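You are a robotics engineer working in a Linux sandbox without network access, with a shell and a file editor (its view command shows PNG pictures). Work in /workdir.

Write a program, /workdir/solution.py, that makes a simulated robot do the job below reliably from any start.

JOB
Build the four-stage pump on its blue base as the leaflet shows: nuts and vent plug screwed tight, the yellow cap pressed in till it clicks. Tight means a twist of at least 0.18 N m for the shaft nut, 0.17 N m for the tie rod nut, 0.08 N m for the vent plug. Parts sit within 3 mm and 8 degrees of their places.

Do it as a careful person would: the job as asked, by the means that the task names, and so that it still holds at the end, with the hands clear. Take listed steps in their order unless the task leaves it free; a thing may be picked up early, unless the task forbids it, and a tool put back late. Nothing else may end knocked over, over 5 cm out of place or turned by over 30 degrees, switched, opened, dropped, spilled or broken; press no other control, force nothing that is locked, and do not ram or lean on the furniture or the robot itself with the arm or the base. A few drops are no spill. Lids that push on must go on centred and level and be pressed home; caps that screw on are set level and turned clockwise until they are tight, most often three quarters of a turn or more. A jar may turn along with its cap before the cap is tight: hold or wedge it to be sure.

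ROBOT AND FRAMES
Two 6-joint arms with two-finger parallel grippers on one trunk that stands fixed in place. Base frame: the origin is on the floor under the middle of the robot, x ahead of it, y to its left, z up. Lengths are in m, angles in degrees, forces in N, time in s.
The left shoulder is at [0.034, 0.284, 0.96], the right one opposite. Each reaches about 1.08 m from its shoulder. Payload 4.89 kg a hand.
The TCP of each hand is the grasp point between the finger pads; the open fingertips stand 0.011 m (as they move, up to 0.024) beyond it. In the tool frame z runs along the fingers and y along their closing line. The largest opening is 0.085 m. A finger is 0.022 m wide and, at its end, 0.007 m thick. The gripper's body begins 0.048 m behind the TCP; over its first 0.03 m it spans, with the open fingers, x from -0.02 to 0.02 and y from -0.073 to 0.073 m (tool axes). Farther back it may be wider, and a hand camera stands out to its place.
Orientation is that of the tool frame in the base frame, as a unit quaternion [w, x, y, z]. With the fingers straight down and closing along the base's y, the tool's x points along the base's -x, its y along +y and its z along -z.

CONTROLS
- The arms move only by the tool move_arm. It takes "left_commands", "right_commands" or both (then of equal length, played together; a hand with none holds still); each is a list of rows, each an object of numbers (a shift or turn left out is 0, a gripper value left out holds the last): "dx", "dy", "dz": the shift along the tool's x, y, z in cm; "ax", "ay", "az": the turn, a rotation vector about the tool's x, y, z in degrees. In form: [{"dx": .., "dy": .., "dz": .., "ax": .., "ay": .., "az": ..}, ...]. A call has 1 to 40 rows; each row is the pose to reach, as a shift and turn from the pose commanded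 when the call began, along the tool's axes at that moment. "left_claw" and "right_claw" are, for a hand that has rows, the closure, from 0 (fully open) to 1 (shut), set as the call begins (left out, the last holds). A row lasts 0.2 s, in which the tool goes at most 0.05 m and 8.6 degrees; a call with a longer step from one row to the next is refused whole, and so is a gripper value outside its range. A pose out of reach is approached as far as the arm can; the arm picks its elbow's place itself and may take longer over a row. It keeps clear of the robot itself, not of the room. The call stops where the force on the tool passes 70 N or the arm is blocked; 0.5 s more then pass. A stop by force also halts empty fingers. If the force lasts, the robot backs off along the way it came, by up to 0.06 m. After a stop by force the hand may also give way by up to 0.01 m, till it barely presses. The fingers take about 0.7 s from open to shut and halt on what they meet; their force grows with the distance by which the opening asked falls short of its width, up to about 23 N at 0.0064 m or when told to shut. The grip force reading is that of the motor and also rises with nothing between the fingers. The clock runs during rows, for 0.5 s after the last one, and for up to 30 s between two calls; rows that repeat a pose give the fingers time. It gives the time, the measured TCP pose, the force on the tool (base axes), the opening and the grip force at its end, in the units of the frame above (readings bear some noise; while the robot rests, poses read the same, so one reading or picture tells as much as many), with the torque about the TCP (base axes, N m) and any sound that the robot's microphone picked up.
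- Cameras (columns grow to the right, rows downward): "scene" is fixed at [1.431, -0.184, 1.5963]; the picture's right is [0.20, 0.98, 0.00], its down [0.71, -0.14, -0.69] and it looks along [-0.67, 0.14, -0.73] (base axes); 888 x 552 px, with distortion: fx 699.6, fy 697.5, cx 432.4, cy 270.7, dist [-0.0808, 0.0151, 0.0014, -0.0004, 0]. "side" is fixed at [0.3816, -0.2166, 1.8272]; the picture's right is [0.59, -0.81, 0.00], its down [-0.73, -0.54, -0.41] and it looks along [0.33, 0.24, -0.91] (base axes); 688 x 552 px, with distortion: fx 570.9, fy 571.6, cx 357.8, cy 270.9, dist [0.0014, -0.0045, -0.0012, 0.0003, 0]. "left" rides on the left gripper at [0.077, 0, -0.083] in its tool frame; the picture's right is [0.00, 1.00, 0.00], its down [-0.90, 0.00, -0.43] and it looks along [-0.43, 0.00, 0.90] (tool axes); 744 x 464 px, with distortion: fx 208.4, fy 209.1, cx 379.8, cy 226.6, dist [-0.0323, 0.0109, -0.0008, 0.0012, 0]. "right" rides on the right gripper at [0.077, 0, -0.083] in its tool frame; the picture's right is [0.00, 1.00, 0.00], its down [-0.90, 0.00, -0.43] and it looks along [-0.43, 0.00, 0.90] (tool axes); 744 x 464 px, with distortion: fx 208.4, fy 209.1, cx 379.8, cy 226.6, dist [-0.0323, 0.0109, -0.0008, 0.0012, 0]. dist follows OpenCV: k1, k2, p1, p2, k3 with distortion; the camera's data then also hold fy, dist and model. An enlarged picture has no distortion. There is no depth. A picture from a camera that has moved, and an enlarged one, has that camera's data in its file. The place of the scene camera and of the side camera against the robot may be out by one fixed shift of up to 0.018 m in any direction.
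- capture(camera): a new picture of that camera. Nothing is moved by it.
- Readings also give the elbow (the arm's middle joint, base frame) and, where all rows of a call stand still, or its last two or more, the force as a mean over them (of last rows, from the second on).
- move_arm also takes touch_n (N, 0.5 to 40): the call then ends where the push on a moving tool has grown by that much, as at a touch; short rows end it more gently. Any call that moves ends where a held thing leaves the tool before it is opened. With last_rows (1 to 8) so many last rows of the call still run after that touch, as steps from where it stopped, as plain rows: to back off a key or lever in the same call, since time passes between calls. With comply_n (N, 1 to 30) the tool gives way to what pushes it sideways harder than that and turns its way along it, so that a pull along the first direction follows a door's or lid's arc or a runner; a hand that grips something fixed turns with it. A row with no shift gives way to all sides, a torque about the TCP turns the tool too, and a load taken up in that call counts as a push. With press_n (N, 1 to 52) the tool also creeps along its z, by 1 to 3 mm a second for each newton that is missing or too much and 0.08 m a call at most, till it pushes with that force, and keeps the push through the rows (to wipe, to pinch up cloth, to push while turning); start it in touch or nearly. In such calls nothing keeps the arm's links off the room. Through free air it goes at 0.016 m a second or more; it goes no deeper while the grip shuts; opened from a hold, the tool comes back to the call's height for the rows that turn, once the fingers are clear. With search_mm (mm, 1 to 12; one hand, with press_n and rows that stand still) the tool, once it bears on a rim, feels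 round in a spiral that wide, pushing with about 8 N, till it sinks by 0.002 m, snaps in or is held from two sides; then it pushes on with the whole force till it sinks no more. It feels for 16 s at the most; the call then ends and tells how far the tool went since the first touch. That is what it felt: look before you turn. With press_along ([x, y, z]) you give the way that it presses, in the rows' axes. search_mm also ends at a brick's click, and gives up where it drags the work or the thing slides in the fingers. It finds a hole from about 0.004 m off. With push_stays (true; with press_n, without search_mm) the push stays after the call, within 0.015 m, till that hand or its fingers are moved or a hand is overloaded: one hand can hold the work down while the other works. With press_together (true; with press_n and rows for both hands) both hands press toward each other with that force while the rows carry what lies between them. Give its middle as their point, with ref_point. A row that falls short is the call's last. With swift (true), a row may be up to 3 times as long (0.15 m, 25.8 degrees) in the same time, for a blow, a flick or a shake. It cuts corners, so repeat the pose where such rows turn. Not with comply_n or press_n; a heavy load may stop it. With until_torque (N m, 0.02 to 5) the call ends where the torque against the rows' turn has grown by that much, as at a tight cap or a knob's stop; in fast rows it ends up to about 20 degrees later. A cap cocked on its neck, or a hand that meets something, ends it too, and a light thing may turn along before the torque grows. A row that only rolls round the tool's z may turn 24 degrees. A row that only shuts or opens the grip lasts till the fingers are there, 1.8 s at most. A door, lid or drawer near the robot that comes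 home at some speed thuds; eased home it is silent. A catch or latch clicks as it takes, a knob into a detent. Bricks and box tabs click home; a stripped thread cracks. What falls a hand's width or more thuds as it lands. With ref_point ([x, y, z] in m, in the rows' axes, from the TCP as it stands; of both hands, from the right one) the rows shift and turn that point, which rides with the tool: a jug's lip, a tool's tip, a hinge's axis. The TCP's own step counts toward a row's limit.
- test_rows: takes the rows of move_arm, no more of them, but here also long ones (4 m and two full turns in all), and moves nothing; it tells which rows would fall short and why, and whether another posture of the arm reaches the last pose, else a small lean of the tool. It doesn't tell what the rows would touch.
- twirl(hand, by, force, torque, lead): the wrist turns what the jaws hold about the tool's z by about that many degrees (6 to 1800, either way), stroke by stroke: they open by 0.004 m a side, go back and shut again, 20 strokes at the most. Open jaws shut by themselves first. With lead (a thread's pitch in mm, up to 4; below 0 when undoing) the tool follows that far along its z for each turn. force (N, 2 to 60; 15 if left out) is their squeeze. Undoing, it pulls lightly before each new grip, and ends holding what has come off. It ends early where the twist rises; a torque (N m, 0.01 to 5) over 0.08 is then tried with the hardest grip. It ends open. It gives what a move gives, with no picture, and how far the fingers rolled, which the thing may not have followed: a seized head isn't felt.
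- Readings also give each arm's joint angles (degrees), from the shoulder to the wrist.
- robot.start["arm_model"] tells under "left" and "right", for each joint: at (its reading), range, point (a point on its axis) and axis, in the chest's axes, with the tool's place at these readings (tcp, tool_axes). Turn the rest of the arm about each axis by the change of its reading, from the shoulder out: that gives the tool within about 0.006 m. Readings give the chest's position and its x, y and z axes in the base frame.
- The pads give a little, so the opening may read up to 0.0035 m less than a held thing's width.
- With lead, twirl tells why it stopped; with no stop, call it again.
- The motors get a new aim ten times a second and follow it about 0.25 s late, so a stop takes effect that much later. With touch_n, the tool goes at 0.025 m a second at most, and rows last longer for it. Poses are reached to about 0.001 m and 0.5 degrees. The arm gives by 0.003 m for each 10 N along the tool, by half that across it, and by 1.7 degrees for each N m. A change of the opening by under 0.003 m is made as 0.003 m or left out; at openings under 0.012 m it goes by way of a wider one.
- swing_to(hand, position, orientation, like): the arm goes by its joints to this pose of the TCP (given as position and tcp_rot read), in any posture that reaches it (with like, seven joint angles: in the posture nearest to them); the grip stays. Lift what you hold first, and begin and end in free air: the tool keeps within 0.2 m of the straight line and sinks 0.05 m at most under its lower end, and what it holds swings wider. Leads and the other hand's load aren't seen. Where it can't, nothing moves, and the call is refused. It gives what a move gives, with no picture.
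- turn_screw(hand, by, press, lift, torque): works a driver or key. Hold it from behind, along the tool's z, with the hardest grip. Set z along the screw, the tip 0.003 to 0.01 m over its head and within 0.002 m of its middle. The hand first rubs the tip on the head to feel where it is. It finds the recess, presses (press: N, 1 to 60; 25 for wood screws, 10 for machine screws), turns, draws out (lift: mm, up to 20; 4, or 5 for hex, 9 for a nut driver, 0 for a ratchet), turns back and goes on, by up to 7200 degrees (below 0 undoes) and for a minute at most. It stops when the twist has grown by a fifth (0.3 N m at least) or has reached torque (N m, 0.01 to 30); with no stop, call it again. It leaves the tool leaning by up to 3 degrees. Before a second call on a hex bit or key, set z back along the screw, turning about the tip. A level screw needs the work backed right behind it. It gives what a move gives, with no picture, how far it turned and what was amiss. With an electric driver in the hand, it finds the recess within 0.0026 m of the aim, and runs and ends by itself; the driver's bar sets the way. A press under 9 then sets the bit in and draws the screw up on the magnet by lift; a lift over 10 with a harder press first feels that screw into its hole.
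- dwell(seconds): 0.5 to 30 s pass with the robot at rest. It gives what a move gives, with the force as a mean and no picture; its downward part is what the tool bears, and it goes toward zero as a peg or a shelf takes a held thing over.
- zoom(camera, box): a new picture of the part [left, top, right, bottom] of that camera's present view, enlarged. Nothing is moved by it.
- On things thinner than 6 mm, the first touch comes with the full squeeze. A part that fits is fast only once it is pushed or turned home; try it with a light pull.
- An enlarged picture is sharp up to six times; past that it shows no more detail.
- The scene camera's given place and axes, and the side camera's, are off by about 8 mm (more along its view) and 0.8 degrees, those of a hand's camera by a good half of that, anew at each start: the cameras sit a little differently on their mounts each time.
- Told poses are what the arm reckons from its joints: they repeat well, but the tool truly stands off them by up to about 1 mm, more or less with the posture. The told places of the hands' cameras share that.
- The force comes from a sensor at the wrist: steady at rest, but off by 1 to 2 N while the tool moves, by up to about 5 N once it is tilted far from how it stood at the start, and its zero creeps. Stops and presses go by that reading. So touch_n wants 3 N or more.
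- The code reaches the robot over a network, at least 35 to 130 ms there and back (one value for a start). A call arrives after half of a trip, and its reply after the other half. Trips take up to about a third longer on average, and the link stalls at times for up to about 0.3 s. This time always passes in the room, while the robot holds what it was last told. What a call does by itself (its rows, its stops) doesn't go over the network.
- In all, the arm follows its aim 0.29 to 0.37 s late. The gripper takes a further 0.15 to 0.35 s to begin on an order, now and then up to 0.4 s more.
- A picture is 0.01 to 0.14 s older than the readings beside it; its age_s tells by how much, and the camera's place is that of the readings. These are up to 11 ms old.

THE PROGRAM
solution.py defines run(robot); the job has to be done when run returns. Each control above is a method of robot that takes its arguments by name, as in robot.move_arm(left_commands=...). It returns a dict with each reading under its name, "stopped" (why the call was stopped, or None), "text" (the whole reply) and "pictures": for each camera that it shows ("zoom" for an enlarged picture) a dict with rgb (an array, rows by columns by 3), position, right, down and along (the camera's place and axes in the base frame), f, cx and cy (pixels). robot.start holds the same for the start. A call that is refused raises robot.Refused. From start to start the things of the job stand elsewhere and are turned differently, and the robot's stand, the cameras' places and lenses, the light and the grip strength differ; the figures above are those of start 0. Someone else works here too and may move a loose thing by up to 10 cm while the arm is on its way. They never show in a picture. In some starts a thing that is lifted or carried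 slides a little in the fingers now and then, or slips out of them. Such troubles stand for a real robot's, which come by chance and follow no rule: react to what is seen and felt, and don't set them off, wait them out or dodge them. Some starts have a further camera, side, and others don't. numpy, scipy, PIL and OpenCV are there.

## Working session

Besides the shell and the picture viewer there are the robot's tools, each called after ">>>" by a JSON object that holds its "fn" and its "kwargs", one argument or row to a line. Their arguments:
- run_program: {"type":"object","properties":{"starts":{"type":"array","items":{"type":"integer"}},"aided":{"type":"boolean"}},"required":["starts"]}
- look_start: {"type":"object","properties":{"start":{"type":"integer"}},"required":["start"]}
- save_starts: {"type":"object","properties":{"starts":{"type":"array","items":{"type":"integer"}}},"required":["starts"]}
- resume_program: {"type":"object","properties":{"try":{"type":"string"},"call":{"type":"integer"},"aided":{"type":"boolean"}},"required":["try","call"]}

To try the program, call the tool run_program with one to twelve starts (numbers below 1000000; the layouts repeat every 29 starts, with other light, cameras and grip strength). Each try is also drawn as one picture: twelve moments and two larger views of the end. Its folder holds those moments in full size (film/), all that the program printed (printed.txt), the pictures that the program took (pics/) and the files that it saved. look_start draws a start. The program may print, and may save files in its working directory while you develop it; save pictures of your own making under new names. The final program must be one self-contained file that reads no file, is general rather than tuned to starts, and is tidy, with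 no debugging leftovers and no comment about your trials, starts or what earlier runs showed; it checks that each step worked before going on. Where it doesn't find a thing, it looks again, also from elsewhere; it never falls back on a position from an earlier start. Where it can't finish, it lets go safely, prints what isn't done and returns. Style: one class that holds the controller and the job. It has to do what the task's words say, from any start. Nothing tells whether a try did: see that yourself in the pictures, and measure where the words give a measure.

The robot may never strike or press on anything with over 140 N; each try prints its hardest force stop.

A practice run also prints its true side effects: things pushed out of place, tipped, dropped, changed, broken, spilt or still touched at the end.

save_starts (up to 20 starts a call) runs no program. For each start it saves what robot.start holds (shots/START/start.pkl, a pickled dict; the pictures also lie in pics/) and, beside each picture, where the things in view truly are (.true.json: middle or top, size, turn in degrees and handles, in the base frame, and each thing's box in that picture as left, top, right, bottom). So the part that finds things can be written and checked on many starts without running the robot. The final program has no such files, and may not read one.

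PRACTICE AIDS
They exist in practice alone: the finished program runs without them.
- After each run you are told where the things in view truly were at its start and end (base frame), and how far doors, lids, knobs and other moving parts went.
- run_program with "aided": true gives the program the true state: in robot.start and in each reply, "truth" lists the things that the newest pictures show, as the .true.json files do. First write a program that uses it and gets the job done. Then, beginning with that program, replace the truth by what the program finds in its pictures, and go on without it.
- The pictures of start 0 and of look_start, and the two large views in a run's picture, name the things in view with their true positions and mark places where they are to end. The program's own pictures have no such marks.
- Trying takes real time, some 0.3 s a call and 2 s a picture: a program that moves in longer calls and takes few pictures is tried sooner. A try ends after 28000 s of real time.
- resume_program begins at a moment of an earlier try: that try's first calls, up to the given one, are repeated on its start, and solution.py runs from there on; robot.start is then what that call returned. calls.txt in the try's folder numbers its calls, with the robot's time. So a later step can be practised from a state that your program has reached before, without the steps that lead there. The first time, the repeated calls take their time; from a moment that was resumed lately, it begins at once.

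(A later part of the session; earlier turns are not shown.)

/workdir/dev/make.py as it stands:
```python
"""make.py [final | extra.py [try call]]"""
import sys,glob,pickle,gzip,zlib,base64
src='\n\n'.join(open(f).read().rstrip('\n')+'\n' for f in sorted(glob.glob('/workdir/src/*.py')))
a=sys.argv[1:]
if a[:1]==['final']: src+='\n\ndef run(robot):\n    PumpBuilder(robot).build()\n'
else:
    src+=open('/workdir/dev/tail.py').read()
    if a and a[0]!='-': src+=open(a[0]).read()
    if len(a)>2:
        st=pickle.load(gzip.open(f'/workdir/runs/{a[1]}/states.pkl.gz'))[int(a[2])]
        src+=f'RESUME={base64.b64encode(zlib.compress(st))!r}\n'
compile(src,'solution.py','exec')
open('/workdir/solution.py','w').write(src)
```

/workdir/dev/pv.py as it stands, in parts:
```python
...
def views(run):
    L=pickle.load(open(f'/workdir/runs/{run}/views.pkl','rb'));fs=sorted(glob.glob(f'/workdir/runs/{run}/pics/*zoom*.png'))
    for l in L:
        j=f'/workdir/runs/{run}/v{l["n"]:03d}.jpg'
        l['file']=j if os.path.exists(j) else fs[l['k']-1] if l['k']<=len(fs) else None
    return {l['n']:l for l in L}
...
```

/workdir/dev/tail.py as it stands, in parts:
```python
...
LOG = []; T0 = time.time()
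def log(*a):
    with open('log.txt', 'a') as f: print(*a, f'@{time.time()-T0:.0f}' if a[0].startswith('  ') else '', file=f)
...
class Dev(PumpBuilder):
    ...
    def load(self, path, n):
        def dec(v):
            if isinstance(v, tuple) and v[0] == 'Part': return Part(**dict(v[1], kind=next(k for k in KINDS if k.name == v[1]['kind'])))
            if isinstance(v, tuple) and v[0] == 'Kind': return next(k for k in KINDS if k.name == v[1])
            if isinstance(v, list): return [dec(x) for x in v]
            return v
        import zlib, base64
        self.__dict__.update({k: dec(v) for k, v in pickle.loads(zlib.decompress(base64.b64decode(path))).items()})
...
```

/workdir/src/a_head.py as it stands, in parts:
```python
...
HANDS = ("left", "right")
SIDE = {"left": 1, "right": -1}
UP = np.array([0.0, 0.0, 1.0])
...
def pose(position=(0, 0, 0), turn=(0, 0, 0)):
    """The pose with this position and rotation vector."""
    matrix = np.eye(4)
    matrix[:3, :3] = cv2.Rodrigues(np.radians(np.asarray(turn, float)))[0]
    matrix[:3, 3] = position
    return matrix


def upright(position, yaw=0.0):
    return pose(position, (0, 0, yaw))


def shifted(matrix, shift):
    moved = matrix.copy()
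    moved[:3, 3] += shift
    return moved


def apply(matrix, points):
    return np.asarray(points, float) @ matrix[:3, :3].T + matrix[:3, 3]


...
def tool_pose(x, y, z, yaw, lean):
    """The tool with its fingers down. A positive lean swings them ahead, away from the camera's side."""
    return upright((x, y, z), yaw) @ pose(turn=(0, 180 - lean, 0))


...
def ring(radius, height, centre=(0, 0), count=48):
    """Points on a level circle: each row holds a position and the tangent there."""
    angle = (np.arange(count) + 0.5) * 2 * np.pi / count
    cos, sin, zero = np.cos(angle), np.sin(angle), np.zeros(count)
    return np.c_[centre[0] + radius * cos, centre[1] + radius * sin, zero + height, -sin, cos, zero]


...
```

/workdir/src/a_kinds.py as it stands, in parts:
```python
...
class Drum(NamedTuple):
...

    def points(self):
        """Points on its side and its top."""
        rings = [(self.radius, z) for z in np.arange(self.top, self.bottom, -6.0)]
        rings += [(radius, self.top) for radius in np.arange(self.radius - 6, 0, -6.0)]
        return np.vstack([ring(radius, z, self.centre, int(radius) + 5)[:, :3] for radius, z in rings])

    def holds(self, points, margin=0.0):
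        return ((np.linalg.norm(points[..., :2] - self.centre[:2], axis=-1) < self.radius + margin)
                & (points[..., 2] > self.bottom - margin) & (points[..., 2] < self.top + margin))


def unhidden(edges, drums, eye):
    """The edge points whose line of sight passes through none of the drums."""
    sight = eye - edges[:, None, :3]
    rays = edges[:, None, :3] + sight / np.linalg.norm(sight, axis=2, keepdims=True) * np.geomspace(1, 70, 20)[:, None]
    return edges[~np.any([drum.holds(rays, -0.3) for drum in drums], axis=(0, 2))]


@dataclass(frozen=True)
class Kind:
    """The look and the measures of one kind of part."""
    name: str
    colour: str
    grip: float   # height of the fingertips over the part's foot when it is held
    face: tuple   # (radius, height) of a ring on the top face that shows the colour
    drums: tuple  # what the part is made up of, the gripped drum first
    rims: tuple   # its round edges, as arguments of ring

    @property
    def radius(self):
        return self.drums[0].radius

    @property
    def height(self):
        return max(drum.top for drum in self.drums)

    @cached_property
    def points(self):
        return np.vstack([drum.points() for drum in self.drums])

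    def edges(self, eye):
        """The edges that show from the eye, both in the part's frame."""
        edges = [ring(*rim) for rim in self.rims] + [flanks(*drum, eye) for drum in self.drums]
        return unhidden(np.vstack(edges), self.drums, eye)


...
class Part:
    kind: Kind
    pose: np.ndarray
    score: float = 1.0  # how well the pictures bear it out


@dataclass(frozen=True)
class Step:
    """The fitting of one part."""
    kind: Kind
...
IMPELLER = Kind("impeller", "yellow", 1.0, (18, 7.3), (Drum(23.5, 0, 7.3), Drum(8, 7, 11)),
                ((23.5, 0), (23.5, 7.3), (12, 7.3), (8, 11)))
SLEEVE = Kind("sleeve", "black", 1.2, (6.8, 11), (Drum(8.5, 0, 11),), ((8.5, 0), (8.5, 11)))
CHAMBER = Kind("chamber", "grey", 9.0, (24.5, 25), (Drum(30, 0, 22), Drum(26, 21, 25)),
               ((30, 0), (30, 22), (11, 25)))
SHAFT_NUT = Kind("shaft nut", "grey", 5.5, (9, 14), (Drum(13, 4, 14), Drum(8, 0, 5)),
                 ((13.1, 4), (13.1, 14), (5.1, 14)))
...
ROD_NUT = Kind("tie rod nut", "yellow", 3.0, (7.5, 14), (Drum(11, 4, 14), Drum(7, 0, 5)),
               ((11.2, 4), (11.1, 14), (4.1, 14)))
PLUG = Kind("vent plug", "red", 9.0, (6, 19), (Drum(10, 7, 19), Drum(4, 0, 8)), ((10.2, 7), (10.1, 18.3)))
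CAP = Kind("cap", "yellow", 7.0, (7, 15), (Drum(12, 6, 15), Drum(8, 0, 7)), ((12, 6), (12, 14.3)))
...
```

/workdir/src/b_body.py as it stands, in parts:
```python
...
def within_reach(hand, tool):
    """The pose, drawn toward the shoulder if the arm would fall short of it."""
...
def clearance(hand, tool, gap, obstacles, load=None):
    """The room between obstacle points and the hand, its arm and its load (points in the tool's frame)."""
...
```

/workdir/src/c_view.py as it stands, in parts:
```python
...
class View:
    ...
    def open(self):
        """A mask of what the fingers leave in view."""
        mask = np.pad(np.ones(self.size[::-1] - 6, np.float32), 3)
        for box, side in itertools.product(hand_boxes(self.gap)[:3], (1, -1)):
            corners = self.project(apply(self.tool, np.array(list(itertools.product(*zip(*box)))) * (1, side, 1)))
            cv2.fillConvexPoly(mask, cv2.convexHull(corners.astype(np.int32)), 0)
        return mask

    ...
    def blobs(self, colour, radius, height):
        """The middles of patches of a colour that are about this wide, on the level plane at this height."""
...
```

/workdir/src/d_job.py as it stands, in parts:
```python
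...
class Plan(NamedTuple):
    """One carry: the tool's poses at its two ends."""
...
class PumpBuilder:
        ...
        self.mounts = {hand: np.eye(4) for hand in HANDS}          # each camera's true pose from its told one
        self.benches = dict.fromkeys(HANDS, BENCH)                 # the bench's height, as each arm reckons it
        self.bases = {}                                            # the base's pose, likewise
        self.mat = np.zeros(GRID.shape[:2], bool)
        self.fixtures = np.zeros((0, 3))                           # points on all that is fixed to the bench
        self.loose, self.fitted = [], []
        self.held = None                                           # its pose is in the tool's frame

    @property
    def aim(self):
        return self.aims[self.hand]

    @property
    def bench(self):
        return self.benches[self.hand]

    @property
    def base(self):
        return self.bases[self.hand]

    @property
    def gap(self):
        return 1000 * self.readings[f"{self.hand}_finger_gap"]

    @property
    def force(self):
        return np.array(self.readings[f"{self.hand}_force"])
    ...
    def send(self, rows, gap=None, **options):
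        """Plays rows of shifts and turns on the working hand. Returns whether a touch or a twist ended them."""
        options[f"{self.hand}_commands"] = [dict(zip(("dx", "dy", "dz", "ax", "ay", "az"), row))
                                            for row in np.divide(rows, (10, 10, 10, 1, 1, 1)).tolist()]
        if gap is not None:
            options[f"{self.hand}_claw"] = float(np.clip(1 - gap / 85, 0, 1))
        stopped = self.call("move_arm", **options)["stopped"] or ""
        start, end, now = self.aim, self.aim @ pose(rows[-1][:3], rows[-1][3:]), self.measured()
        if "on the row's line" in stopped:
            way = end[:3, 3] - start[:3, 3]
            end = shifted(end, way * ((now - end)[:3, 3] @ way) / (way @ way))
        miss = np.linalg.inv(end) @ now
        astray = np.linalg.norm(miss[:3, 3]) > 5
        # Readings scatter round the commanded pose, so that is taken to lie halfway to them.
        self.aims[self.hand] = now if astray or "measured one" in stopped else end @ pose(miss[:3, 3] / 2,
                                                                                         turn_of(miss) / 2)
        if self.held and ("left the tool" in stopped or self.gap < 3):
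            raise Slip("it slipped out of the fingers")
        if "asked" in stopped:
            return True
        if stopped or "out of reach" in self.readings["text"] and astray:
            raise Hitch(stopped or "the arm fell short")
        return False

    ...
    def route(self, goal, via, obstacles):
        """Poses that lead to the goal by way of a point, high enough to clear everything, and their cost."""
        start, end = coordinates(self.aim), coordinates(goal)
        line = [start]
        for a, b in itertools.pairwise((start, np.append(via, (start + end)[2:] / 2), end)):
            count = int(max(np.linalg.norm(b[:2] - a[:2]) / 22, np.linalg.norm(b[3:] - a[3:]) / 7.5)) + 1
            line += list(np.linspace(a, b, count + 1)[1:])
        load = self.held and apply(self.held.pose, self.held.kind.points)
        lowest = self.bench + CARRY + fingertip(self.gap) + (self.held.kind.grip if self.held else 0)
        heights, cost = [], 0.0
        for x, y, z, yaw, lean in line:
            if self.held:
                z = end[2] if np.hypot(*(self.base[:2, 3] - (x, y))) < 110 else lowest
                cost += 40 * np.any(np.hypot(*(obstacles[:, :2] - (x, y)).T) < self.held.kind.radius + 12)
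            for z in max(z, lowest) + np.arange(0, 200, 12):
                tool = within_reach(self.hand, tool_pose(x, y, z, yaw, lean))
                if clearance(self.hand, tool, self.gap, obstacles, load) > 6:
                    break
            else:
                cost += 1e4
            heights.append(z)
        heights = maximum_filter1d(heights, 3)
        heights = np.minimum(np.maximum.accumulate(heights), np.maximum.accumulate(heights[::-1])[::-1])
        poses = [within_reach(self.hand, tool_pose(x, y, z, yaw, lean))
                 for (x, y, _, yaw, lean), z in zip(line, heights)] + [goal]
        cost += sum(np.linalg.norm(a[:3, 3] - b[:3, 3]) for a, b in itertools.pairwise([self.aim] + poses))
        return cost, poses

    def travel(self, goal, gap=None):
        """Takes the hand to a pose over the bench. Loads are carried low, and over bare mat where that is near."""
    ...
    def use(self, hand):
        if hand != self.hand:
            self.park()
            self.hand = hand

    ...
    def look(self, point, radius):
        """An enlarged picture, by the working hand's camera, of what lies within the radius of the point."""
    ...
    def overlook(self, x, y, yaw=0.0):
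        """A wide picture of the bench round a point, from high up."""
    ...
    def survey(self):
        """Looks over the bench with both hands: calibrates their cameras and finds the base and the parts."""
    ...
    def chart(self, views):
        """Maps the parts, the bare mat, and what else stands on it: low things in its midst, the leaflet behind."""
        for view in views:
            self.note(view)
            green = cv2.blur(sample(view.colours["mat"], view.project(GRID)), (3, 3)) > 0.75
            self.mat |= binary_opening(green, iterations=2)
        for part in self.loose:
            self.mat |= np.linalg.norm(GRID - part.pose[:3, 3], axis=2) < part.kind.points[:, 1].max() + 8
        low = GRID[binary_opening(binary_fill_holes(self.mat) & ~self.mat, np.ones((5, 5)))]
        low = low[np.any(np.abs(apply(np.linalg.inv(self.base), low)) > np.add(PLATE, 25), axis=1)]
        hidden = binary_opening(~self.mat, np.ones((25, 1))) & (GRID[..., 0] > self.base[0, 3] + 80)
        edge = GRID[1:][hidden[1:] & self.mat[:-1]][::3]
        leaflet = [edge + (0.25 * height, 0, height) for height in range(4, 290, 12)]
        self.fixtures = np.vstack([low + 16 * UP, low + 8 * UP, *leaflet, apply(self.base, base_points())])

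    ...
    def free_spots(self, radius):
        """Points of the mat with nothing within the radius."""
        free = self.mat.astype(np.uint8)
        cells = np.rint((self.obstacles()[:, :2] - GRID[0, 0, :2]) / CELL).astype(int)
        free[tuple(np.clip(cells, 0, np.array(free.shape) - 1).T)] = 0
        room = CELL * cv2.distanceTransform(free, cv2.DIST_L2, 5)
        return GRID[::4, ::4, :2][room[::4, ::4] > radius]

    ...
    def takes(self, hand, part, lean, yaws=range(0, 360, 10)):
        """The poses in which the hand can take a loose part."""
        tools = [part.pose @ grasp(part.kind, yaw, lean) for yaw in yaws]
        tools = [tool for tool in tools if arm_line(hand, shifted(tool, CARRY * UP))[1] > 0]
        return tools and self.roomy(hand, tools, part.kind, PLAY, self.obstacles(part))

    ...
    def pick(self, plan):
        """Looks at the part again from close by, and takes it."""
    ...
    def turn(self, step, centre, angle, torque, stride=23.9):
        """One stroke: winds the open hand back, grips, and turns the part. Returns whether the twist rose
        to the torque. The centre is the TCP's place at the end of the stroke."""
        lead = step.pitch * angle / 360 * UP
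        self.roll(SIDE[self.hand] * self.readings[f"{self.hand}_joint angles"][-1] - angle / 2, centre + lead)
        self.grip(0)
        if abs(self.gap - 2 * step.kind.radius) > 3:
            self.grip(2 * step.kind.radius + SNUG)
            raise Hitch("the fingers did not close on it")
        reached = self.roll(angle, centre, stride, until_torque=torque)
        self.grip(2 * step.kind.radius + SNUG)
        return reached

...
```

```bash
cd /workdir && cat runs/012_start4/printed.txt | cut -c1-200; cat runs/011_start4/log.txt | sed 's/the commanded pose.*//; s/(.* hand): the torque grew by the amount asked//; s/until_torque//; s/move_arm//' | cut -c1-140 | head -90
```

```text
0 None t 1442.4 hand 130 20.4 0.03 [('disc', 0.887, -90.0, 2), ('tie ', 0.905, -114.0, 0), ('tie ', 0.902, 11.0, 0)]
0.18 False t 1445.8 hand 34 20.4 0.07 [('disc', 0.887, -90.0, 1), ('tie ', 0.905, 150.0, 0), ('tie ', 0.902, 11.0, 0)]
0.18 False t 1448.4 hand -62 21.0 0.07 [('disc', 0.886, -90.0, 1), ('tie ', 0.905, 54.0, 0), ('tie ', 0.903, 11.0, 0)]
0 None t 1454.1 hand 148 20.6 0.0 [('disc', 0.886, -90.0, 1), ('tie ', 0.905, 54.0, 0), ('tie ', 0.903, 11.0, 0)]
0.18 False t 1457.9 hand 52 20.3 0.07 [('disc', 0.886, -90.0, 1), ('tie ', 0.904, -42.0, 0), ('tie ', 0.903, 11.0, 0)]
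0.18 False t 1460.5 hand -44 21.2 0.09 [('disc', 0.886, -90.0, 1), ('tie ', 0.904, -137.0, 0), ('tie ', 0.903, 11.0, 0)]
0.18 False t 1463.1 hand -140 21.2 0.11 [('disc', 0.886, -90.0, 1), ('tie ', 0.904, 148.0, 0), ('tie ', 0.903, 11.0, 0)]
0 None t 1469.2 hand 70 20.9 0.0 [('disc', 0.886, -90.0, 1), ('tie ', 0.904, 148.0, 0), ('tie ', 0.903, 11.0, 0)]
0.18 True t 1472.4 hand -3 20.4 -0.05 [('disc', 0.886, -90.0, 1), ('tie ', 0.904, 72.0, 0), ('tie ', 0.903, 11.0, 0)]
0.22 True t 1475.7 hand -76 20.5 -0.01 [('disc', 0.886, -90.0, 1), ('tie ', 0.904, 1.0, 0), ('tie ', 0.903, 11.0, 0)]
0 None t 1481.5 hand 134 21.1 0.0 [('disc', 0.886, -90.0, 1), ('tie ', 0.904, 1.0, 0), ('tie ', 0.903, 11.0, 0)]
0.26 False t 1484.9 hand 39 20.5 0.11 [('disc', 0.886, -90.0, 1), ('tie ', 0.903, -23.0, 0), ('tie ', 0.903, 11.0, 0)]
0.26 False t 1488.3 hand -57 21.1 0.13 [('disc', 0.886, -90.0, 0), ('tie ', 0.903, -30.0, 0), ('tie ', 0.903, 11.0, 0)]
0 None t 1501.8 hand 130 20.9 0.0 [('disc', 0.886, -90.0, 0), ('tie ', 0.903, -30.0, 0), ('tie ', 0.903, 11.0, 0)]
0.18 True t 1503.3 hand 114 20.8 -0.03 [('disc', 0.886, -90.0, 0), ('tie ', 0.903, -30.0, 0), ('tie ', 0.903, 11.0, 0)]
0.22 False t 1507.1 hand 18 21.4 0.07 [('disc', 0.886, -90.0, 1), ('tie ', 0.903, -29.0, 0), ('tie ', 0.903, 11.0, 0)]
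0.22 False t 1510.5 hand -78 20.5 0.06 [('disc', 0.886, -90.0, 1), ('tie ', 0.903, -29.0, 0), ('tie ', 0.903, 11.0, 0)]
0 None t 1516.7 hand 132 20.8 0.01 [('disc', 0.886, -90.0, 1), ('tie ', 0.903, -29.0, 0), ('tie ', 0.903, 11.0, 0)]
0.22 False t 1520.5 hand 36 20.9 0.02 [('disc', 0.886, -90.0, 1), ('tie ', 0.903, -28.0, 0), ('tie ', 0.903, 11.0, 0)]
fitted 18 calls 443 t 1523.1 cpu 1
  405 t1428.9 park  r 20 {} [ 677.3  -267.9   992.3     3.81    5.75] F[-0.7, 0.6, -1.0] T[-0.06, -0.06, 0.02] gap 32.7 @4
  406 t1432.5 park  r 14 {} [ 559.3  -519.9  1019.7    -0.11   -0.11] F[-0.3, 0.6, -1.2] T[-0.06, 0.0, 0.04] gap 32.7 @6
  407 t1437.4 build  l 20 {'left_claw': 0.65} [797.3  197.1  962.9  112.17   0.  ] F[0.1, -0.8, 0.2] T[0.09, 0.04, -0.01] gap 29.7 @8
  408 t1439.0 build  l 4 {'left_claw': 0.65} [835.2  147.5  949.7  129.84   0.1 ] F[0.2, -0.5, 0.0] T[0.06, 0.06, 0.01] gap 29.7 @9
  409 t1441.0 build  l 1 {'touch_n': 5} [835.2  147.5  925.2  129.84   0.1 ] F[0.3, -0.8, 0.8] T[0.09, 0.06, 0.01] gap 29.7 @10
  410 t1442.4 build  l 1 {'left_claw': 1} [835.3  147.5  925.4  129.84   0.05] F[0.9, -0.7, 0.6] T[0.13, 0.07, 0.02] gap 21.9 @15
  411 t1447.3 roll  l 12 {'': 0.12} [ 835.3   147.5   924.7  -157.99    0.13] F[0.0, -0.8, 0.7] T[0.12, 0.06, 0.07] gap 21.9 @44
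TR [('tie rod nut', [0.835, 0.147, 0.904], -42.0, {'foot_top_z': [0.897, 0.911]})] 
  412 t1448.9 build  l 1 {'left_claw': 0.65} [ 835.3   147.5   924.7  -157.99    0.13] F[0.1, -1.1, 0.7] T[0.15, 0.05, 0.0] gap 30.8 @50
  413 t1452.1 roll  l 12 {} [835.2  147.6  924.7  130.1   -0.05] F[0.3, -1.1, 0.4] T[0.13, 0.06, 0.01] gap 30.8 @52
  414 t1453.5 build  l 1 {'left_claw': 1} [835.3 147.7 924.8 130.1   0. ] F[0.2, -1.1, 0.4] T[0.23, 0.0, -0.01] gap 21.6 @57
  415 t1456.1 roll  l 12 {'': 0.12} [835.4  147.6  924.6   36.47  -0.04] F[0.5, -1.4, 0.1] T[0.21, 0.11, -0.06] gap 21.3 stopped in row 6 ; 
TR [('tie rod nut', [0.835, 0.147, 0.904], -129.0, {'foot_top_z': [0.897, 0.911]})] 
TR [('tie rod nut', [0.835, 0.147, 0.904], -129.0, {'foot_top_z': [0.897, 0.911]})] 
  416 t1457.8 build  l 1 {'left_claw': 0.65} [835.4  147.6  924.6   38.07   0.03] F[0.2, -1.3, 0.4] T[0.18, 0.05, 0.0] gap 30.5 @82
  417 t1458.8 roll  l 1 {} [835.4  147.6  924.6   61.85  -0.06] F[0.1, -1.2, 0.3] T[0.15, 0.04, -0.01] gap 30.5 @82
  418 t1460.3 build  l 1 {'left_claw': 1} [835.4  147.7  924.7   61.85  -0.06] F[0.5, -1.1, 0.6] T[0.19, 0.08, -0.01] gap 21.6 @87
  419 t1464.1 roll  l 9 {'': 0.15} [835.5  147.6  924.6   26.13  -0.03] F[0.3, -1.3, 0.0] T[0.15, 0.09, 0.08] gap 21.6 @112
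TR [('tie rod nut', [0.835, 0.147, 0.904], -164.0, {'foot_top_z': [0.897, 0.911]})] 
  420 t1465.7 build  l 1 {'left_claw': 0.65} [835.5  147.6  924.6   26.13  -0.03] F[0.6, -1.3, 0.1] T[0.17, 0.11, 0.0] gap 30.5 @118
  421 t1466.8 roll  l 1 {} [835.5 147.6 924.6  49.9   0. ] F[-0.1, -1.4, 0.4] T[0.18, 0.0, 0.0] gap 30.5 @119
  422 t1468.2 build  l 1 {'left_claw': 1} [835.5  147.6  924.7   49.9   -0.05] F[-0.7, -1.0, 0.6] T[0.17, -0.02, 0.0] gap 21.9 @124
  423 t1472.1 roll  l 9 {'': 0.2} [835.5  147.6  924.6   14.36  -0.13] F[0.1, -0.9, 0.4] T[0.09, 0.05, 0.09] gap 21.9 @148
TR [('tie rod nut', [0.835, 0.147, 0.904], 160.0, {'foot_top_z': [0.897, 0.911]})] 
  424 t1473.8 build  l 1 {'left_claw': 0.65} [835.5  147.6  924.6   14.01  -0.13] F[0.3, -1.1, 0.2] T[0.14, 0.07, 0.0] gap 30.0 @154
  425 t1474.9 roll  l 1 {} [835.5  147.6  924.6   37.92  -0.15] F[0.2, -1.4, 0.4] T[0.18, 0.05, 0.01] gap 30.0 @155
  426 t1476.5 build  l 1 {'left_claw': 1} [835.5  147.6  924.7   38.03  -0.15] F[-0.2, -1.1, 0.4] T[0.17, 0.02, 0.01] gap 21.9 @160
  427 t1479.9 roll  l 9 {'': 0.25} [835.5  147.6  924.6    2.18  -0.12] F[0.6, -0.6, 0.0] T[0.04, 0.08, 0.12] gap 21.3 @182
TR [('tie rod nut', [0.835, 0.147, 0.904], 137.0, {'foot_top_z': [0.897, 0.911]})] 
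  428 t1481.5 build  l 1 {'left_claw': 0.65} [835.5  147.6  924.6    1.95  -0.12] F[0.3, -0.9, 0.1] T[0.11, 0.07, 0.0] gap 30.5 @188
  429 t1482.6 roll  l 1 {} [835.5  147.6  924.6   25.77  -0.14] F[-0.2, -0.9, 0.2] T[0.11, 0.0, 0.0] gap 30.5 @189
  430 t1484.0 build  l 1 {'left_claw': 1} [835.5  147.6  924.7   25.88  -0.14] F[-0.2, -0.9, 0.2] T[0.13, 0.01, 0.02] gap 21.6 @193
  431 t1487.0 roll  l 9 {'': 0.3} [835.5  147.6  924.6   -9.76  -0.1 ] F[-0.1, -0.9, 0.8] T[0.11, 0.02, 0.12] gap 21.6 @211
TR [('tie rod nut', [0.835, 0.147, 0.904], 101.0, {'foot_top_z': [0.897, 0.911]})] 
  432 t1488.7 build  l 1 {'left_claw': 0.65} [835.5  147.6  924.6  -10.33  -0.1 ] F[-0.2, -1.1, 0.6] T[0.13, 0.01, 0.01] gap 30.5 @216
  433 t1489.7 roll  l 1 {} [835.5  147.6  924.6   14.01  -0.11] F[-0.1, -1.4, 0.3] T[0.2, 0.02, 0.0] gap 30.5 @217
  434 t1491.2 build  l 1 {'left_claw': 1} [835.5  147.6  924.6   14.01  -0.11] F[-0.3, -1.4, 0.4] T[0.22, -0.01, 0.01] gap 21.9 @222
  435 t1494.2 roll  l 9 {'': 0.35} [835.5  147.6  924.6  -21.68  -0.09] F[0.1, -1.1, 0.1] T[0.15, 0.02, 0.07] gap 21.6 @240
TR [('tie rod nut', [0.835, 0.147, 0.904], 87.0, {'foot_top_z': [0.897, 0.911]})] 
  436 t1495.8 build  l 1 {'left_claw': 0.65} [835.5  147.5  924.6  -22.26  -0.09] F[0.3, -1.1, 0.1] T[0.16, 0.06, -0.01] gap 30.5 @247
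  437 t1496.8 build  l 1 {} [835.2  147.5  954.   -22.26  -0.09] F[-0.3, -1.0, -0.1] T[0.14, -0.01, -0.01] gap 30.5 @248
  438 t1501.7 park  l 20 {} [ 596.8   469.7  1013.     -2.86    0.34] F[-0.5, -0.8, 0.0] T[0.1, -0.04, -0.02] gap 30.5 @251
  439 t1503.3 park  l 4 {} [ 560.5   520.1  1019.3    -0.      0.23] F[0.1, -0.9, 0.0] T[0.13, 0.03, -0.01] gap 30.5 @252
```

```bash
cd /workdir && python3 - <<'E'
import json,glob,collections
C=collections.Counter();ex={}
for f in glob.glob('shots/*/pics/*.true.json'):
    d=json.load(open(f))
    for k in d:
        if k!='things': C['KEY '+k]+=1; ex['KEY '+k]=d[k]
    for t in d['things']: C[t['name']]+=1; ex[t['name']]=t
for k,v in C.items(): print(k,v,str(ex[k])[:300])
E
grep -B3 -A1 "2.82" runs/013_start0/log.txt | cut -c1-160; grep -E "^(LOOSE|CAL)" runs/013_start{0,4}/log.txt | sed 's/np.float64//g'; python3 - <<'E'
import pickle,numpy as np
for r in ('013_start0','013_start4','013_start11','008_start4'):
    L=pickle.load(open(f'/workdir/runs/{r}/views.pkl','rb'));prev=None
    for l in L:
        T=l['truth']
        if T and prev and len(T)==len(prev[1])==16 and [t['name'] for t in T]==[t['name'] for t in prev[1]]:
            for a,b in zip(prev[1],T):
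                d=np.subtract(b['centre'],a['centre'])
                if np.linalg.norm(d)>0.004 and b['centre'][2]<0.77 and a['centre'][2]<0.77: print(r,prev[0],l['n'],l['who'],a['name'],a['centre'],b['centre'],a['yaw'],b['yaw'],'tool',prev[2].round(),l['tool'][:3,3].round())
        prev=(l['n'],T,l['tool'][:3,3])
E
```

```text
KEY time_s 80 0.0
stage impeller 320 {'name': 'stage impeller', 'centre': [0.657, 0.077, 0.745], 'size': [0.047, 0.047, 0.011], 'yaw': -60.0, 'tilt': 0, 'foot_top_z': [0.74, 0.751], 'box': [304, 187, 329, 210]}
stage sleeve 320 {'name': 'stage sleeve', 'centre': [0.642, 0.263, 0.745], 'size': [0.017, 0.017, 0.011], 'yaw': 56.0, 'tilt': 0, 'foot_top_z': [0.74, 0.751], 'box': [405, 187, 414, 197]}
stage chamber 320 {'name': 'stage chamber', 'centre': [0.685, -0.175, 0.752], 'size': [0.06, 0.06, 0.025], 'yaw': -103.0, 'tilt': 0, 'foot_top_z': [0.74, 0.765], 'box': [177, 198, 216, 229]}
discharge head 80 {'name': 'discharge head', 'centre': [0.93, -0.265, 0.76], 'size': [0.112, 0.06, 0.04], 'yaw': 1.0, 'tilt': 0, 'foot_top_z': [0.74, 0.78], 'box': [179, 287, 214, 323]}
shaft nut 80 {'name': 'shaft nut', 'centre': [0.974, 0.391, 0.747], 'size': [0.026, 0.026, 0.014], 'yaw': 98.0, 'tilt': 0, 'foot_top_z': [0.74, 0.754], 'box': [444, 309, 455, 318]}
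tie rod nut 160 {'name': 'tie rod nut', 'centre': [0.906, -0.177, 0.747], 'size': [0.022, 0.022, 0.014], 'yaw': -32.0, 'tilt': 0, 'foot_top_z': [0.74, 0.754], 'box': [224, 289, 236, 299]}
  165 check_held zoom @273
HELD [ 1.52 -0.17 26.66] [ 2.38 -0.14  0.   -0.    0.   -0.  ] 0.81 
HELD [ 1.52 -0.17 26.66] [ 0.06 -0.19  2.83 -0.    0.   -0.  ] 1.0 
HELD [ 1.52 -0.17 26.66] [ 0.07 -0.19  2.82 -0.   -0.02 -0.  ] 1.0 
   truth ([0.835, -0.05, 0.901], 0, [0.895, 0.906]) [835.19 -51.02 891.32] @273
runs/013_start0/log.txt:CAL left [-1.26 -3.06 -4.31  0.12  0.28  0.14] bench 739.65 base [834.88 -50.97 739.65   0.     0.     0.04] 
runs/013_start0/log.txt:CAL right [-2.17  1.11 -1.76  0.11  0.05  0.24] bench 739.96 base [835.6  -50.46 739.96   0.     0.     0.01] 
runs/013_start0/log.txt:LOOSE [('cap', 1140.0, -700.0, (0.48)), ('cap', 731.0, -113.0, (1.0)), ('chamber', 788.0, -492.0, 0.93), ('chamber', 937.0, 81.0, 0.94), ('chamber', 731.0, -309.0, 0.89), ('chamber', 799.0, -183.0, 0.95), ('discharge head', 891.0, -264.0, 0.86), ('impeller', 795.0, 343.0, 0.96), ('impeller', 1018.0, 355.0, 0.97), ('impeller', 834.0, 173.0, 0.95), ('impeller', 661.0, -101.0, 0.99), ('shaft nut', 814.0, 80.0, (0.93)), ('sleeve', 654.0, 331.0, 0.99), ('sleeve', 979.0, -4.0, 0.97), ('sleeve', 655.0, 2.0, 0.98), ('sleeve', 908.0, 157.0, 0.98), ('tie rod nut', 697.0, 62.0, (0.91)), ('tie rod nut', 972.0, -147.0, (0.85)), ('vent plug', 953.0, -336.0, 1.0)] 
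runs/013_start4/log.txt:CAL left [-3.37  2.45 -7.89 -0.48 -0.11  0.65] bench 739.08 base [835.21 100.5  739.08   0.     0.     0.11] 
runs/013_start4/log.txt:CAL right [ 1.27  0.6  -4.36 -0.02  0.49  0.48] bench 740.38 base [835.07  99.99 740.38   0.     0.     0.05] 
runs/013_start4/log.txt:LOOSE [('cap', 912.0, -67.0, (0.93)), ('chamber', 809.0, -90.0, 0.95), ('chamber', 692.0, 30.0, 0.94), ('chamber', 704.0, -347.0, 0.96), ('chamber', 908.0, -237.0, 0.96), ('discharge head', 652.0, -155.0, 0.83), ('impeller', 724.0, 213.0, 0.98), ('impeller', 682.0, 321.0, 0.94), ('impeller', 788.0, 338.0, 0.92), ('impeller', 886.0, 341.0, 0.96), ('impeller', 1165.0, -569.0, 0.45), ('shaft nut', 677.0, 383.0, (0.89)), ('sleeve', 750.0, 535.0, 0.91), ('sleeve', 742.0, 405.0, 1.0), ('sleeve', 635.0, 429.0, 0.97), ('sleeve', 679.0, 133.0, 1.0), ('tie rod nut', 652.0, 234.0, (0.98)), ('tie rod nut', 889.0, 223.0, (0.98)), ('tie rod nut', 623.0, -137.0, (0.49)), ('vent plug', 1041.0, -174.0, 1.0)] 
013_start0 183 187 pick stage impeller [1.017, 0.356, 0.745] [1.017, 0.422, 0.745] 145.0 145.0 tool [836. -51. 849.] [1017.  355.  815.]
013_start0 197 201 overlook stage impeller [1.017, 0.422, 0.746] [0.983, 0.349, 0.745] 145.0 139.0 tool [1018.  422.  764.] [ 940.  309. 1010.]
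013_start11 68 72 overlook stage impeller [0.792, 0.391, 0.746] [0.9, 0.314, 0.745] 92.0 81.0 tool [793. 391. 763.] [ 896.  286. 1010.]
008_start4 56 59 pick stage impeller [0.682, 0.32, 0.745] [0.737, 0.292, 0.745] -178.0 -178.0 tool [839.  99. 942.] [683. 321. 812.]
```

```bash
cd /workdir && python3 - <<'E'
s=open('src/a_kinds.py').read()
a=s.index('    def points(self):\n        """Points on its side'); b=s.index('@dataclass(frozen=True)\nclass Kind')
s=s[:a]+'''    def points(self):
        """Points on its side and its top."""
        rings = [(self.radius, z) for z in np.linspace(self.top, self.bottom, int(self.top - self.bottom) // 7 + 2)]
        rings += [(radius, self.top) for radius in np.arange(self.radius - 6, 0, -6.0)]
        return np.vstack([ring(radius, z, self.centre, int(radius) + 5)[:, :3] for radius, z in rings])

    def hides(self, points, eye):
        """Whether the line from each point to the eye passes through the drum."""
        sight, offset = eye - points, points[:, :2] - self.centre
        ends = (np.array([[self.bottom + 0.3], [self.top - 0.3]]) - points[:, 2]) / (sight[:, 2] + 1e-9)
        first, last = np.sort(np.clip(ends, 0, 1), axis=0)
        nearest = np.clip(-np.sum(offset * sight[:, :2], axis=1) / np.sum(sight[:, :2] ** 2, axis=1), first, last)
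        return (last > first) & (np.hypot(*(offset + nearest[:, None] * sight[:, :2]).T) < self.radius - 0.3)


def unhidden(edges, drums, eye):
    """The edge points whose line of sight passes through none of the drums."""
    return edges[~np.any([drum.hides(edges[:, :3], eye) for drum in drums], axis=0)]


'''+s[b:]
s=s.replace('''    @cached_property
    def points(self):''','''    @property
    def waist(self):
        """The height of the gripped drum's middle."""
        return (self.drums[0].bottom + self.drums[0].top) / 2

    @property
    def extent(self):
        return max(drum.radius + np.hypot(*drum.centre) for drum in self.drums)

    @cached_property
    def points(self):''')
s=s.replace('''    score: float = 1.0  # how well the pictures bear it out
''','''    score: float = 1.0  # how well the pictures bear it out

    @property
    def middle(self):
        return apply(self.pose, (0, 0, self.kind.waist))
''')
open('src/a_kinds.py','w').write(s)
s=open('src/d_job.py').read()
s=s.replace("kind.points[:, 1].max()","kind.extent")
s=s.replace("""                if clearance(self.hand, tool, self.gap, obstacles, load) > 6:""","""                if clearance(self.hand, shifted(tool, -10 * UP), self.gap, obstacles, load) > 8:""")
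s=s.replace("""                 for (x, y, _, yaw, lean), z in zip(line, heights)] + [goal]
""","""                 for (x, y, _, yaw, lean), z in zip(line, heights)]
        poses = [poses[0], *poses, poses[-1], goal]  # a repeated pose keeps the arm from cutting the corner
""")
open('src/d_job.py','w').write(s)
E
cat > dev/x3.py <<'E'
SAVE=True
class Job(Dev):
    def hover(self,tool,gap):
        obstacles=self.obstacles()
        while clearance(self.hand,within_reach(self.hand,tool),gap,obstacles)<10: tool=shifted(tool,15*UP)
        self.travel(tool,gap)
    def exam(self,kind,P):
        for yaw in (-100,0,100):
            self.hover(tool_pose(*P[:2],self.bench+85,yaw,0),85); self.look(P,kind.extent+30); LOG[-1].update(kind=kind.name,P=P,yaw=yaw)
    def build(self):
        self.survey(); rng=np.random.default_rng(int(self.base[1,3]*100)%1000)
        if not any(p.kind is CAP and p.score>0.7 for p in self.loose):
            self.use('right'); v=self.overlook(850,self.base[1,3]-400)
            for P in v.blobs('yellow',12,self.bench+15):
                if all(np.hypot(*(p.pose[:2,3]-P[:2]))>p.kind.extent+5 for p in self.loose if p.score>0.7) and P[0]<1000: self.exam(CAP,P)
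        done=[]
        for kind in (SLEEVE,ROD_NUT,PLUG,CAP,SHAFT_NUT,IMPELLER,SLEEVE,ROD_NUT,CHAMBER,IMPELLER,SLEEVE,CHAMBER):
          try:
            plan=None; lean=rng.choice([0,0,30]) if kind.radius<20 else 34
            for hand in sorted(HANDS,key=lambda h:h!=self.hand):
                for p in self.loose:
                    if p.kind is kind and p not in done and p.score>0.6 and not plan:
                        for t in self.takes(hand,p,lean)[:1]: plan=Plan(hand,p,t,t)
            if not plan: continue
            self.pick(plan)
            for r in (90,75,60,45):
                spots=[s for s in self.free_spots(r) if 700<s[0]<900 and -50<s[1]*SIDE[self.hand]<560]
                if spots: break
            spot=spots[rng.integers(len(spots))]; h=rng.choice([50,50,160]) if kind.radius<20 else 70
            self.travel(tool_pose(*spot,self.bench+h+28,0,-58 if lean else 0)); self.held=None
            self.send([(0,0,0,0,0,0),(0,0,0,0,0,0),(15,0,0,0,0,0),(30,0,0,0,0,0)] if not lean else np.zeros((1,6)),85)
            v=self.overlook(*spot); LOG[-1].update(kind=kind.name)
            B=[P for P in v.blobs(kind.colour,kind.radius,self.bench+10) if all(np.hypot(*(p.pose[:2,3]-P[:2]))>p.kind.extent+5 for p in self.loose)]
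            log('DROP',kind.name,lean,h,spot,np.round(B).tolist())
            P=min(B,key=lambda P:np.hypot(*(P[:2]-spot))) if B else np.r_[spot,750]
            self.exam(kind,P); done.append(Part(kind,upright((*P[:2],self.bench+10+kind.radius)),2.0)); self.loose.append(done[-1])
          except Hitch as e: log('HITCH',e); self.held=None
E
python3 dev/make.py dev/x3.py
```

```text
(no output)
```

>>> {"fn": "run_program", "kwargs": {
  "starts": [16,3,5,8],
  "aided": true
}}

```text
start 16: the program ran to its end; ended at 597 s after 271 calls; force stops 0; side effects: none; picture: runs/014_start16/film.png
truly, at the start (base frame, m): stage impeller middle [0.723, 0.152, 0.745], turned 176.0 degrees; stage sleeve middle [0.669, 0.244, 0.745], turned -11.0 degrees; stage chamber middle [1.019, -0.237, 0.752], turned 139.0 degrees; stage impeller middle [0.862, 0.351, 0.745], turned -96.0 degrees; stage sleeve middle [0.896, 0.171, 0.745], turned -120.0 degrees; stage chamber middle [0.699, -0.201, 0.752], turned -166.0 degrees; stage impeller middle [0.683, -0.096, 0.745], turned 140.0 degrees; stage sleeve middle [0.694, 0.088, 0.745], turned 42.0 degrees; stage chamber middle [0.871, -0.107, 0.752], turned -92.0 degrees; stage impeller middle [0.702, 0.36, 0.745], turned 101.0 degrees; stage sleeve middle [0.93, 0.468, 0.745], turned -10.0 degrees; stage chamber middle [0.792, -0.166, 0.752], turned -84.0 degrees; discharge head middle [0.792, -0.423, 0.76], turned 167.0 degrees; shaft nut middle [0.81, 0.234, 0.747], turned -155.0 degrees; tie rod nut middle [0.785, 0.166, 0.747], turned -94.0 degrees; tie rod nut middle [0.918, 0.216, 0.747], turned 144.0 degrees
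truly, at the end (base frame, m): 
fitted 0 calls 271 t 596.6 cpu 35

start 3: the program ran to its end; ended at 590 s after 268 calls; force stops 0; side effects: ms sleeve0 on the floor; picture: runs/014_start3/film.png
truly, at the start (base frame, m): stage impeller middle [0.961, 0.412, 0.745], turned 71.0 degrees; stage sleeve middle [0.854, 0.236, 0.745], turned 92.0 degrees; stage chamber middle [0.762, -0.189, 0.752], turned 165.0 degrees; stage impeller middle [0.775, 0.176, 0.745], turned -26.0 degrees; stage sleeve middle [0.708, 0.033, 0.745], turned 170.0 degrees; stage chamber middle [0.656, -0.231, 0.752], turned 47.0 degrees; stage impeller middle [0.699, 0.132, 0.745], turned 106.0 degrees; stage sleeve middle [0.655, 0.261, 0.745], turned 28.0 degrees; stage chamber middle [0.689, -0.102, 0.752], turned -5.0 degrees; stage impeller middle [0.964, 0.225, 0.745], turned 177.0 degrees; stage sleeve middle [0.745, 0.241, 0.745], turned -30.0 degrees; stage chamber middle [0.946, -0.016, 0.752], turned -161.0 degrees; discharge head middle [0.922, -0.145, 0.76], turned 24.0 degrees; shaft nut middle [0.781, 0.451, 0.747], turned -124.0 degrees; tie rod nut middle [0.633, 0.105, 0.747], turned 141.0 degrees; tie rod nut middle [0.64, 0.053, 0.747], turned -51.0 degrees
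truly, at the end (base frame, m): stage impeller middle [0.707, 0.369, 0.763], turned -89.0 degrees; stage sleeve middle [-2.426, 0.261, 0.009], turned -27.0 degrees; stage chamber middle [0.762, -0.189, 0.752], turned 165.0 degrees; stage impeller middle [0.775, 0.176, 0.745], turned -26.0 degrees; stage sleeve middle [0.708, 0.033, 0.745], turned 170.0 degrees; stage chamber middle [0.854, 0.335, 0.77], turned 147.0 degrees; stage impeller middle [0.699, 0.132, 0.745], turned 106.0 degrees; stage sleeve middle [0.676, 0.18, 0.745], turned 30.0 degrees; stage chamber middle [0.692, -0.042, 0.752], turned -8.0 degrees; stage impeller middle [0.648, 0.53, 0.745], turned 161.0 degrees; stage sleeve middle [0.7, 0.329, 0.749], turned 87.0 degrees; stage chamber middle [0.946, -0.016, 0.752], turned -161.0 degrees; discharge head middle [0.922, -0.145, 0.76], turned 24.0 degrees; shaft nut middle [0.705, 0.53, 0.747], turned 37.0 degrees; tie rod nut middle [0.821, 0.329, 0.747], turned 121.0 degrees; tie rod nut middle [0.82, 0.444, 0.747], turned -22.0 degrees
fitted 0 calls 268 t 589.9 cpu 34

start 5: the program ran to its end; ended at 573 s after 261 calls; force stops 1, the hardest at 140 N; side effects: ms chamber0 is still touched; picture: runs/014_start5/film.png
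truly, at the start (base frame, m): stage impeller middle [1.101, 0.366, 0.745], turned 122.0 degrees; stage sleeve middle [0.82, 0.211, 0.745], turned -155.0 degrees; stage chamber middle [0.675, 0.107, 0.752], turned 76.0 degrees; stage impeller middle [0.891, 0.394, 0.745], turned 174.0 degrees; stage sleeve middle [0.942, -0.06, 0.745], turned -133.0 degrees; stage chamber middle [0.695, -0.418, 0.752], turned -17.0 degrees; stage impeller middle [0.806, 0.376, 0.745], turned -71.0 degrees; stage sleeve middle [0.878, 0.291, 0.745], turned 27.0 degrees; stage chamber middle [0.692, -0.134, 0.752], turned -163.0 degrees; stage impeller middle [0.798, 0.306, 0.745], turned 88.0 degrees; stage sleeve middle [0.685, 0.401, 0.745], turned 64.0 degrees; stage chamber middle [0.975, -0.336, 0.752], turned -110.0 degrees; discharge head middle [0.852, -0.167, 0.76], turned 6.0 degrees; shaft nut middle [0.77, 0.228, 0.747], turned -129.0 degrees; tie rod nut middle [0.744, 0.357, 0.747], turned -15.0 degrees; tie rod nut middle [0.776, -0.063, 0.747], turned 167.0 degrees
truly, at the end (base frame, m): 
fitted 0 calls 261 t 573.2 cpu 33

start 8: the program ran to its end; ended at 583 s after 254 calls; force stops 0; side effects: none; picture: runs/014_start8/film.png
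truly, at the start (base frame, m): stage impeller middle [0.681, 0.16, 0.745], turned -139.0 degrees; stage sleeve middle [0.782, 0.358, 0.745], turned -132.0 degrees; stage chamber middle [0.952, -0.005, 0.752], turned -52.0 degrees; stage impeller middle [0.67, 0.363, 0.745], turned 88.0 degrees; stage sleeve middle [0.796, 0.319, 0.745], turned 42.0 degrees; stage chamber middle [0.746, -0.384, 0.752], turned 176.0 degrees; stage impeller middle [0.811, 0.199, 0.745], turned 160.0 degrees; stage sleeve middle [0.692, 0.065, 0.745], turned 94.0 degrees; stage chamber middle [0.691, -0.03, 0.752], turned -66.0 degrees; stage impeller middle [0.943, 0.407, 0.745], turned -119.0 degrees; stage sleeve middle [0.894, 0.479, 0.745], turned -135.0 degrees; stage chamber middle [0.785, -0.224, 0.752], turned 11.0 degrees; discharge head middle [0.923, -0.365, 0.76], turned 52.0 degrees; shaft nut middle [0.757, 0.266, 0.747], turned 67.0 degrees; tie rod nut middle [0.93, -0.122, 0.747], turned 4.0 degrees; tie rod nut middle [0.92, 0.08, 0.747], turned -110.0 degrees
truly, at the end (base frame, m): stage impeller middle [0.681, 0.16, 0.745], turned -139.0 degrees; stage sleeve middle [0.782, 0.358, 0.745], turned -132.0 degrees; stage chamber middle [0.952, -0.005, 0.752], turned -52.0 degrees; stage impeller middle [0.632, -0.155, 0.745], turned 81.0 degrees; stage sleeve middle [0.725, 0.556, 0.745], turned 39.0 degrees; stage chamber middle [0.741, -0.477, 0.752], turned 27.0 degrees; stage impeller middle [0.665, -0.468, 0.745], turned -176.0 degrees; stage sleeve middle [0.694, -0.449, 0.749], turned -45.0 degrees; stage chamber middle [0.691, -0.03, 0.752], turned -66.0 degrees; stage impeller middle [0.943, 0.407, 0.745], turned -119.0 degrees; stage sleeve middle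 [0.894, 0.479, 0.745], turned -135.0 degrees; stage chamber middle [0.684, -0.165, 0.755], turned 103.0 degrees; discharge head middle [0.923, -0.365, 0.76], turned 52.0 degrees; shaft nut middle [0.746, -0.52, 0.747], turned -175.0 degrees; tie rod nut middle [0.93, -0.122, 0.747], turned 4.0 degrees; tie rod nut middle [0.92, 0.08, 0.747], turned -110.0 degrees
fitted 0 calls 254 t 582.4 cpu 37
```

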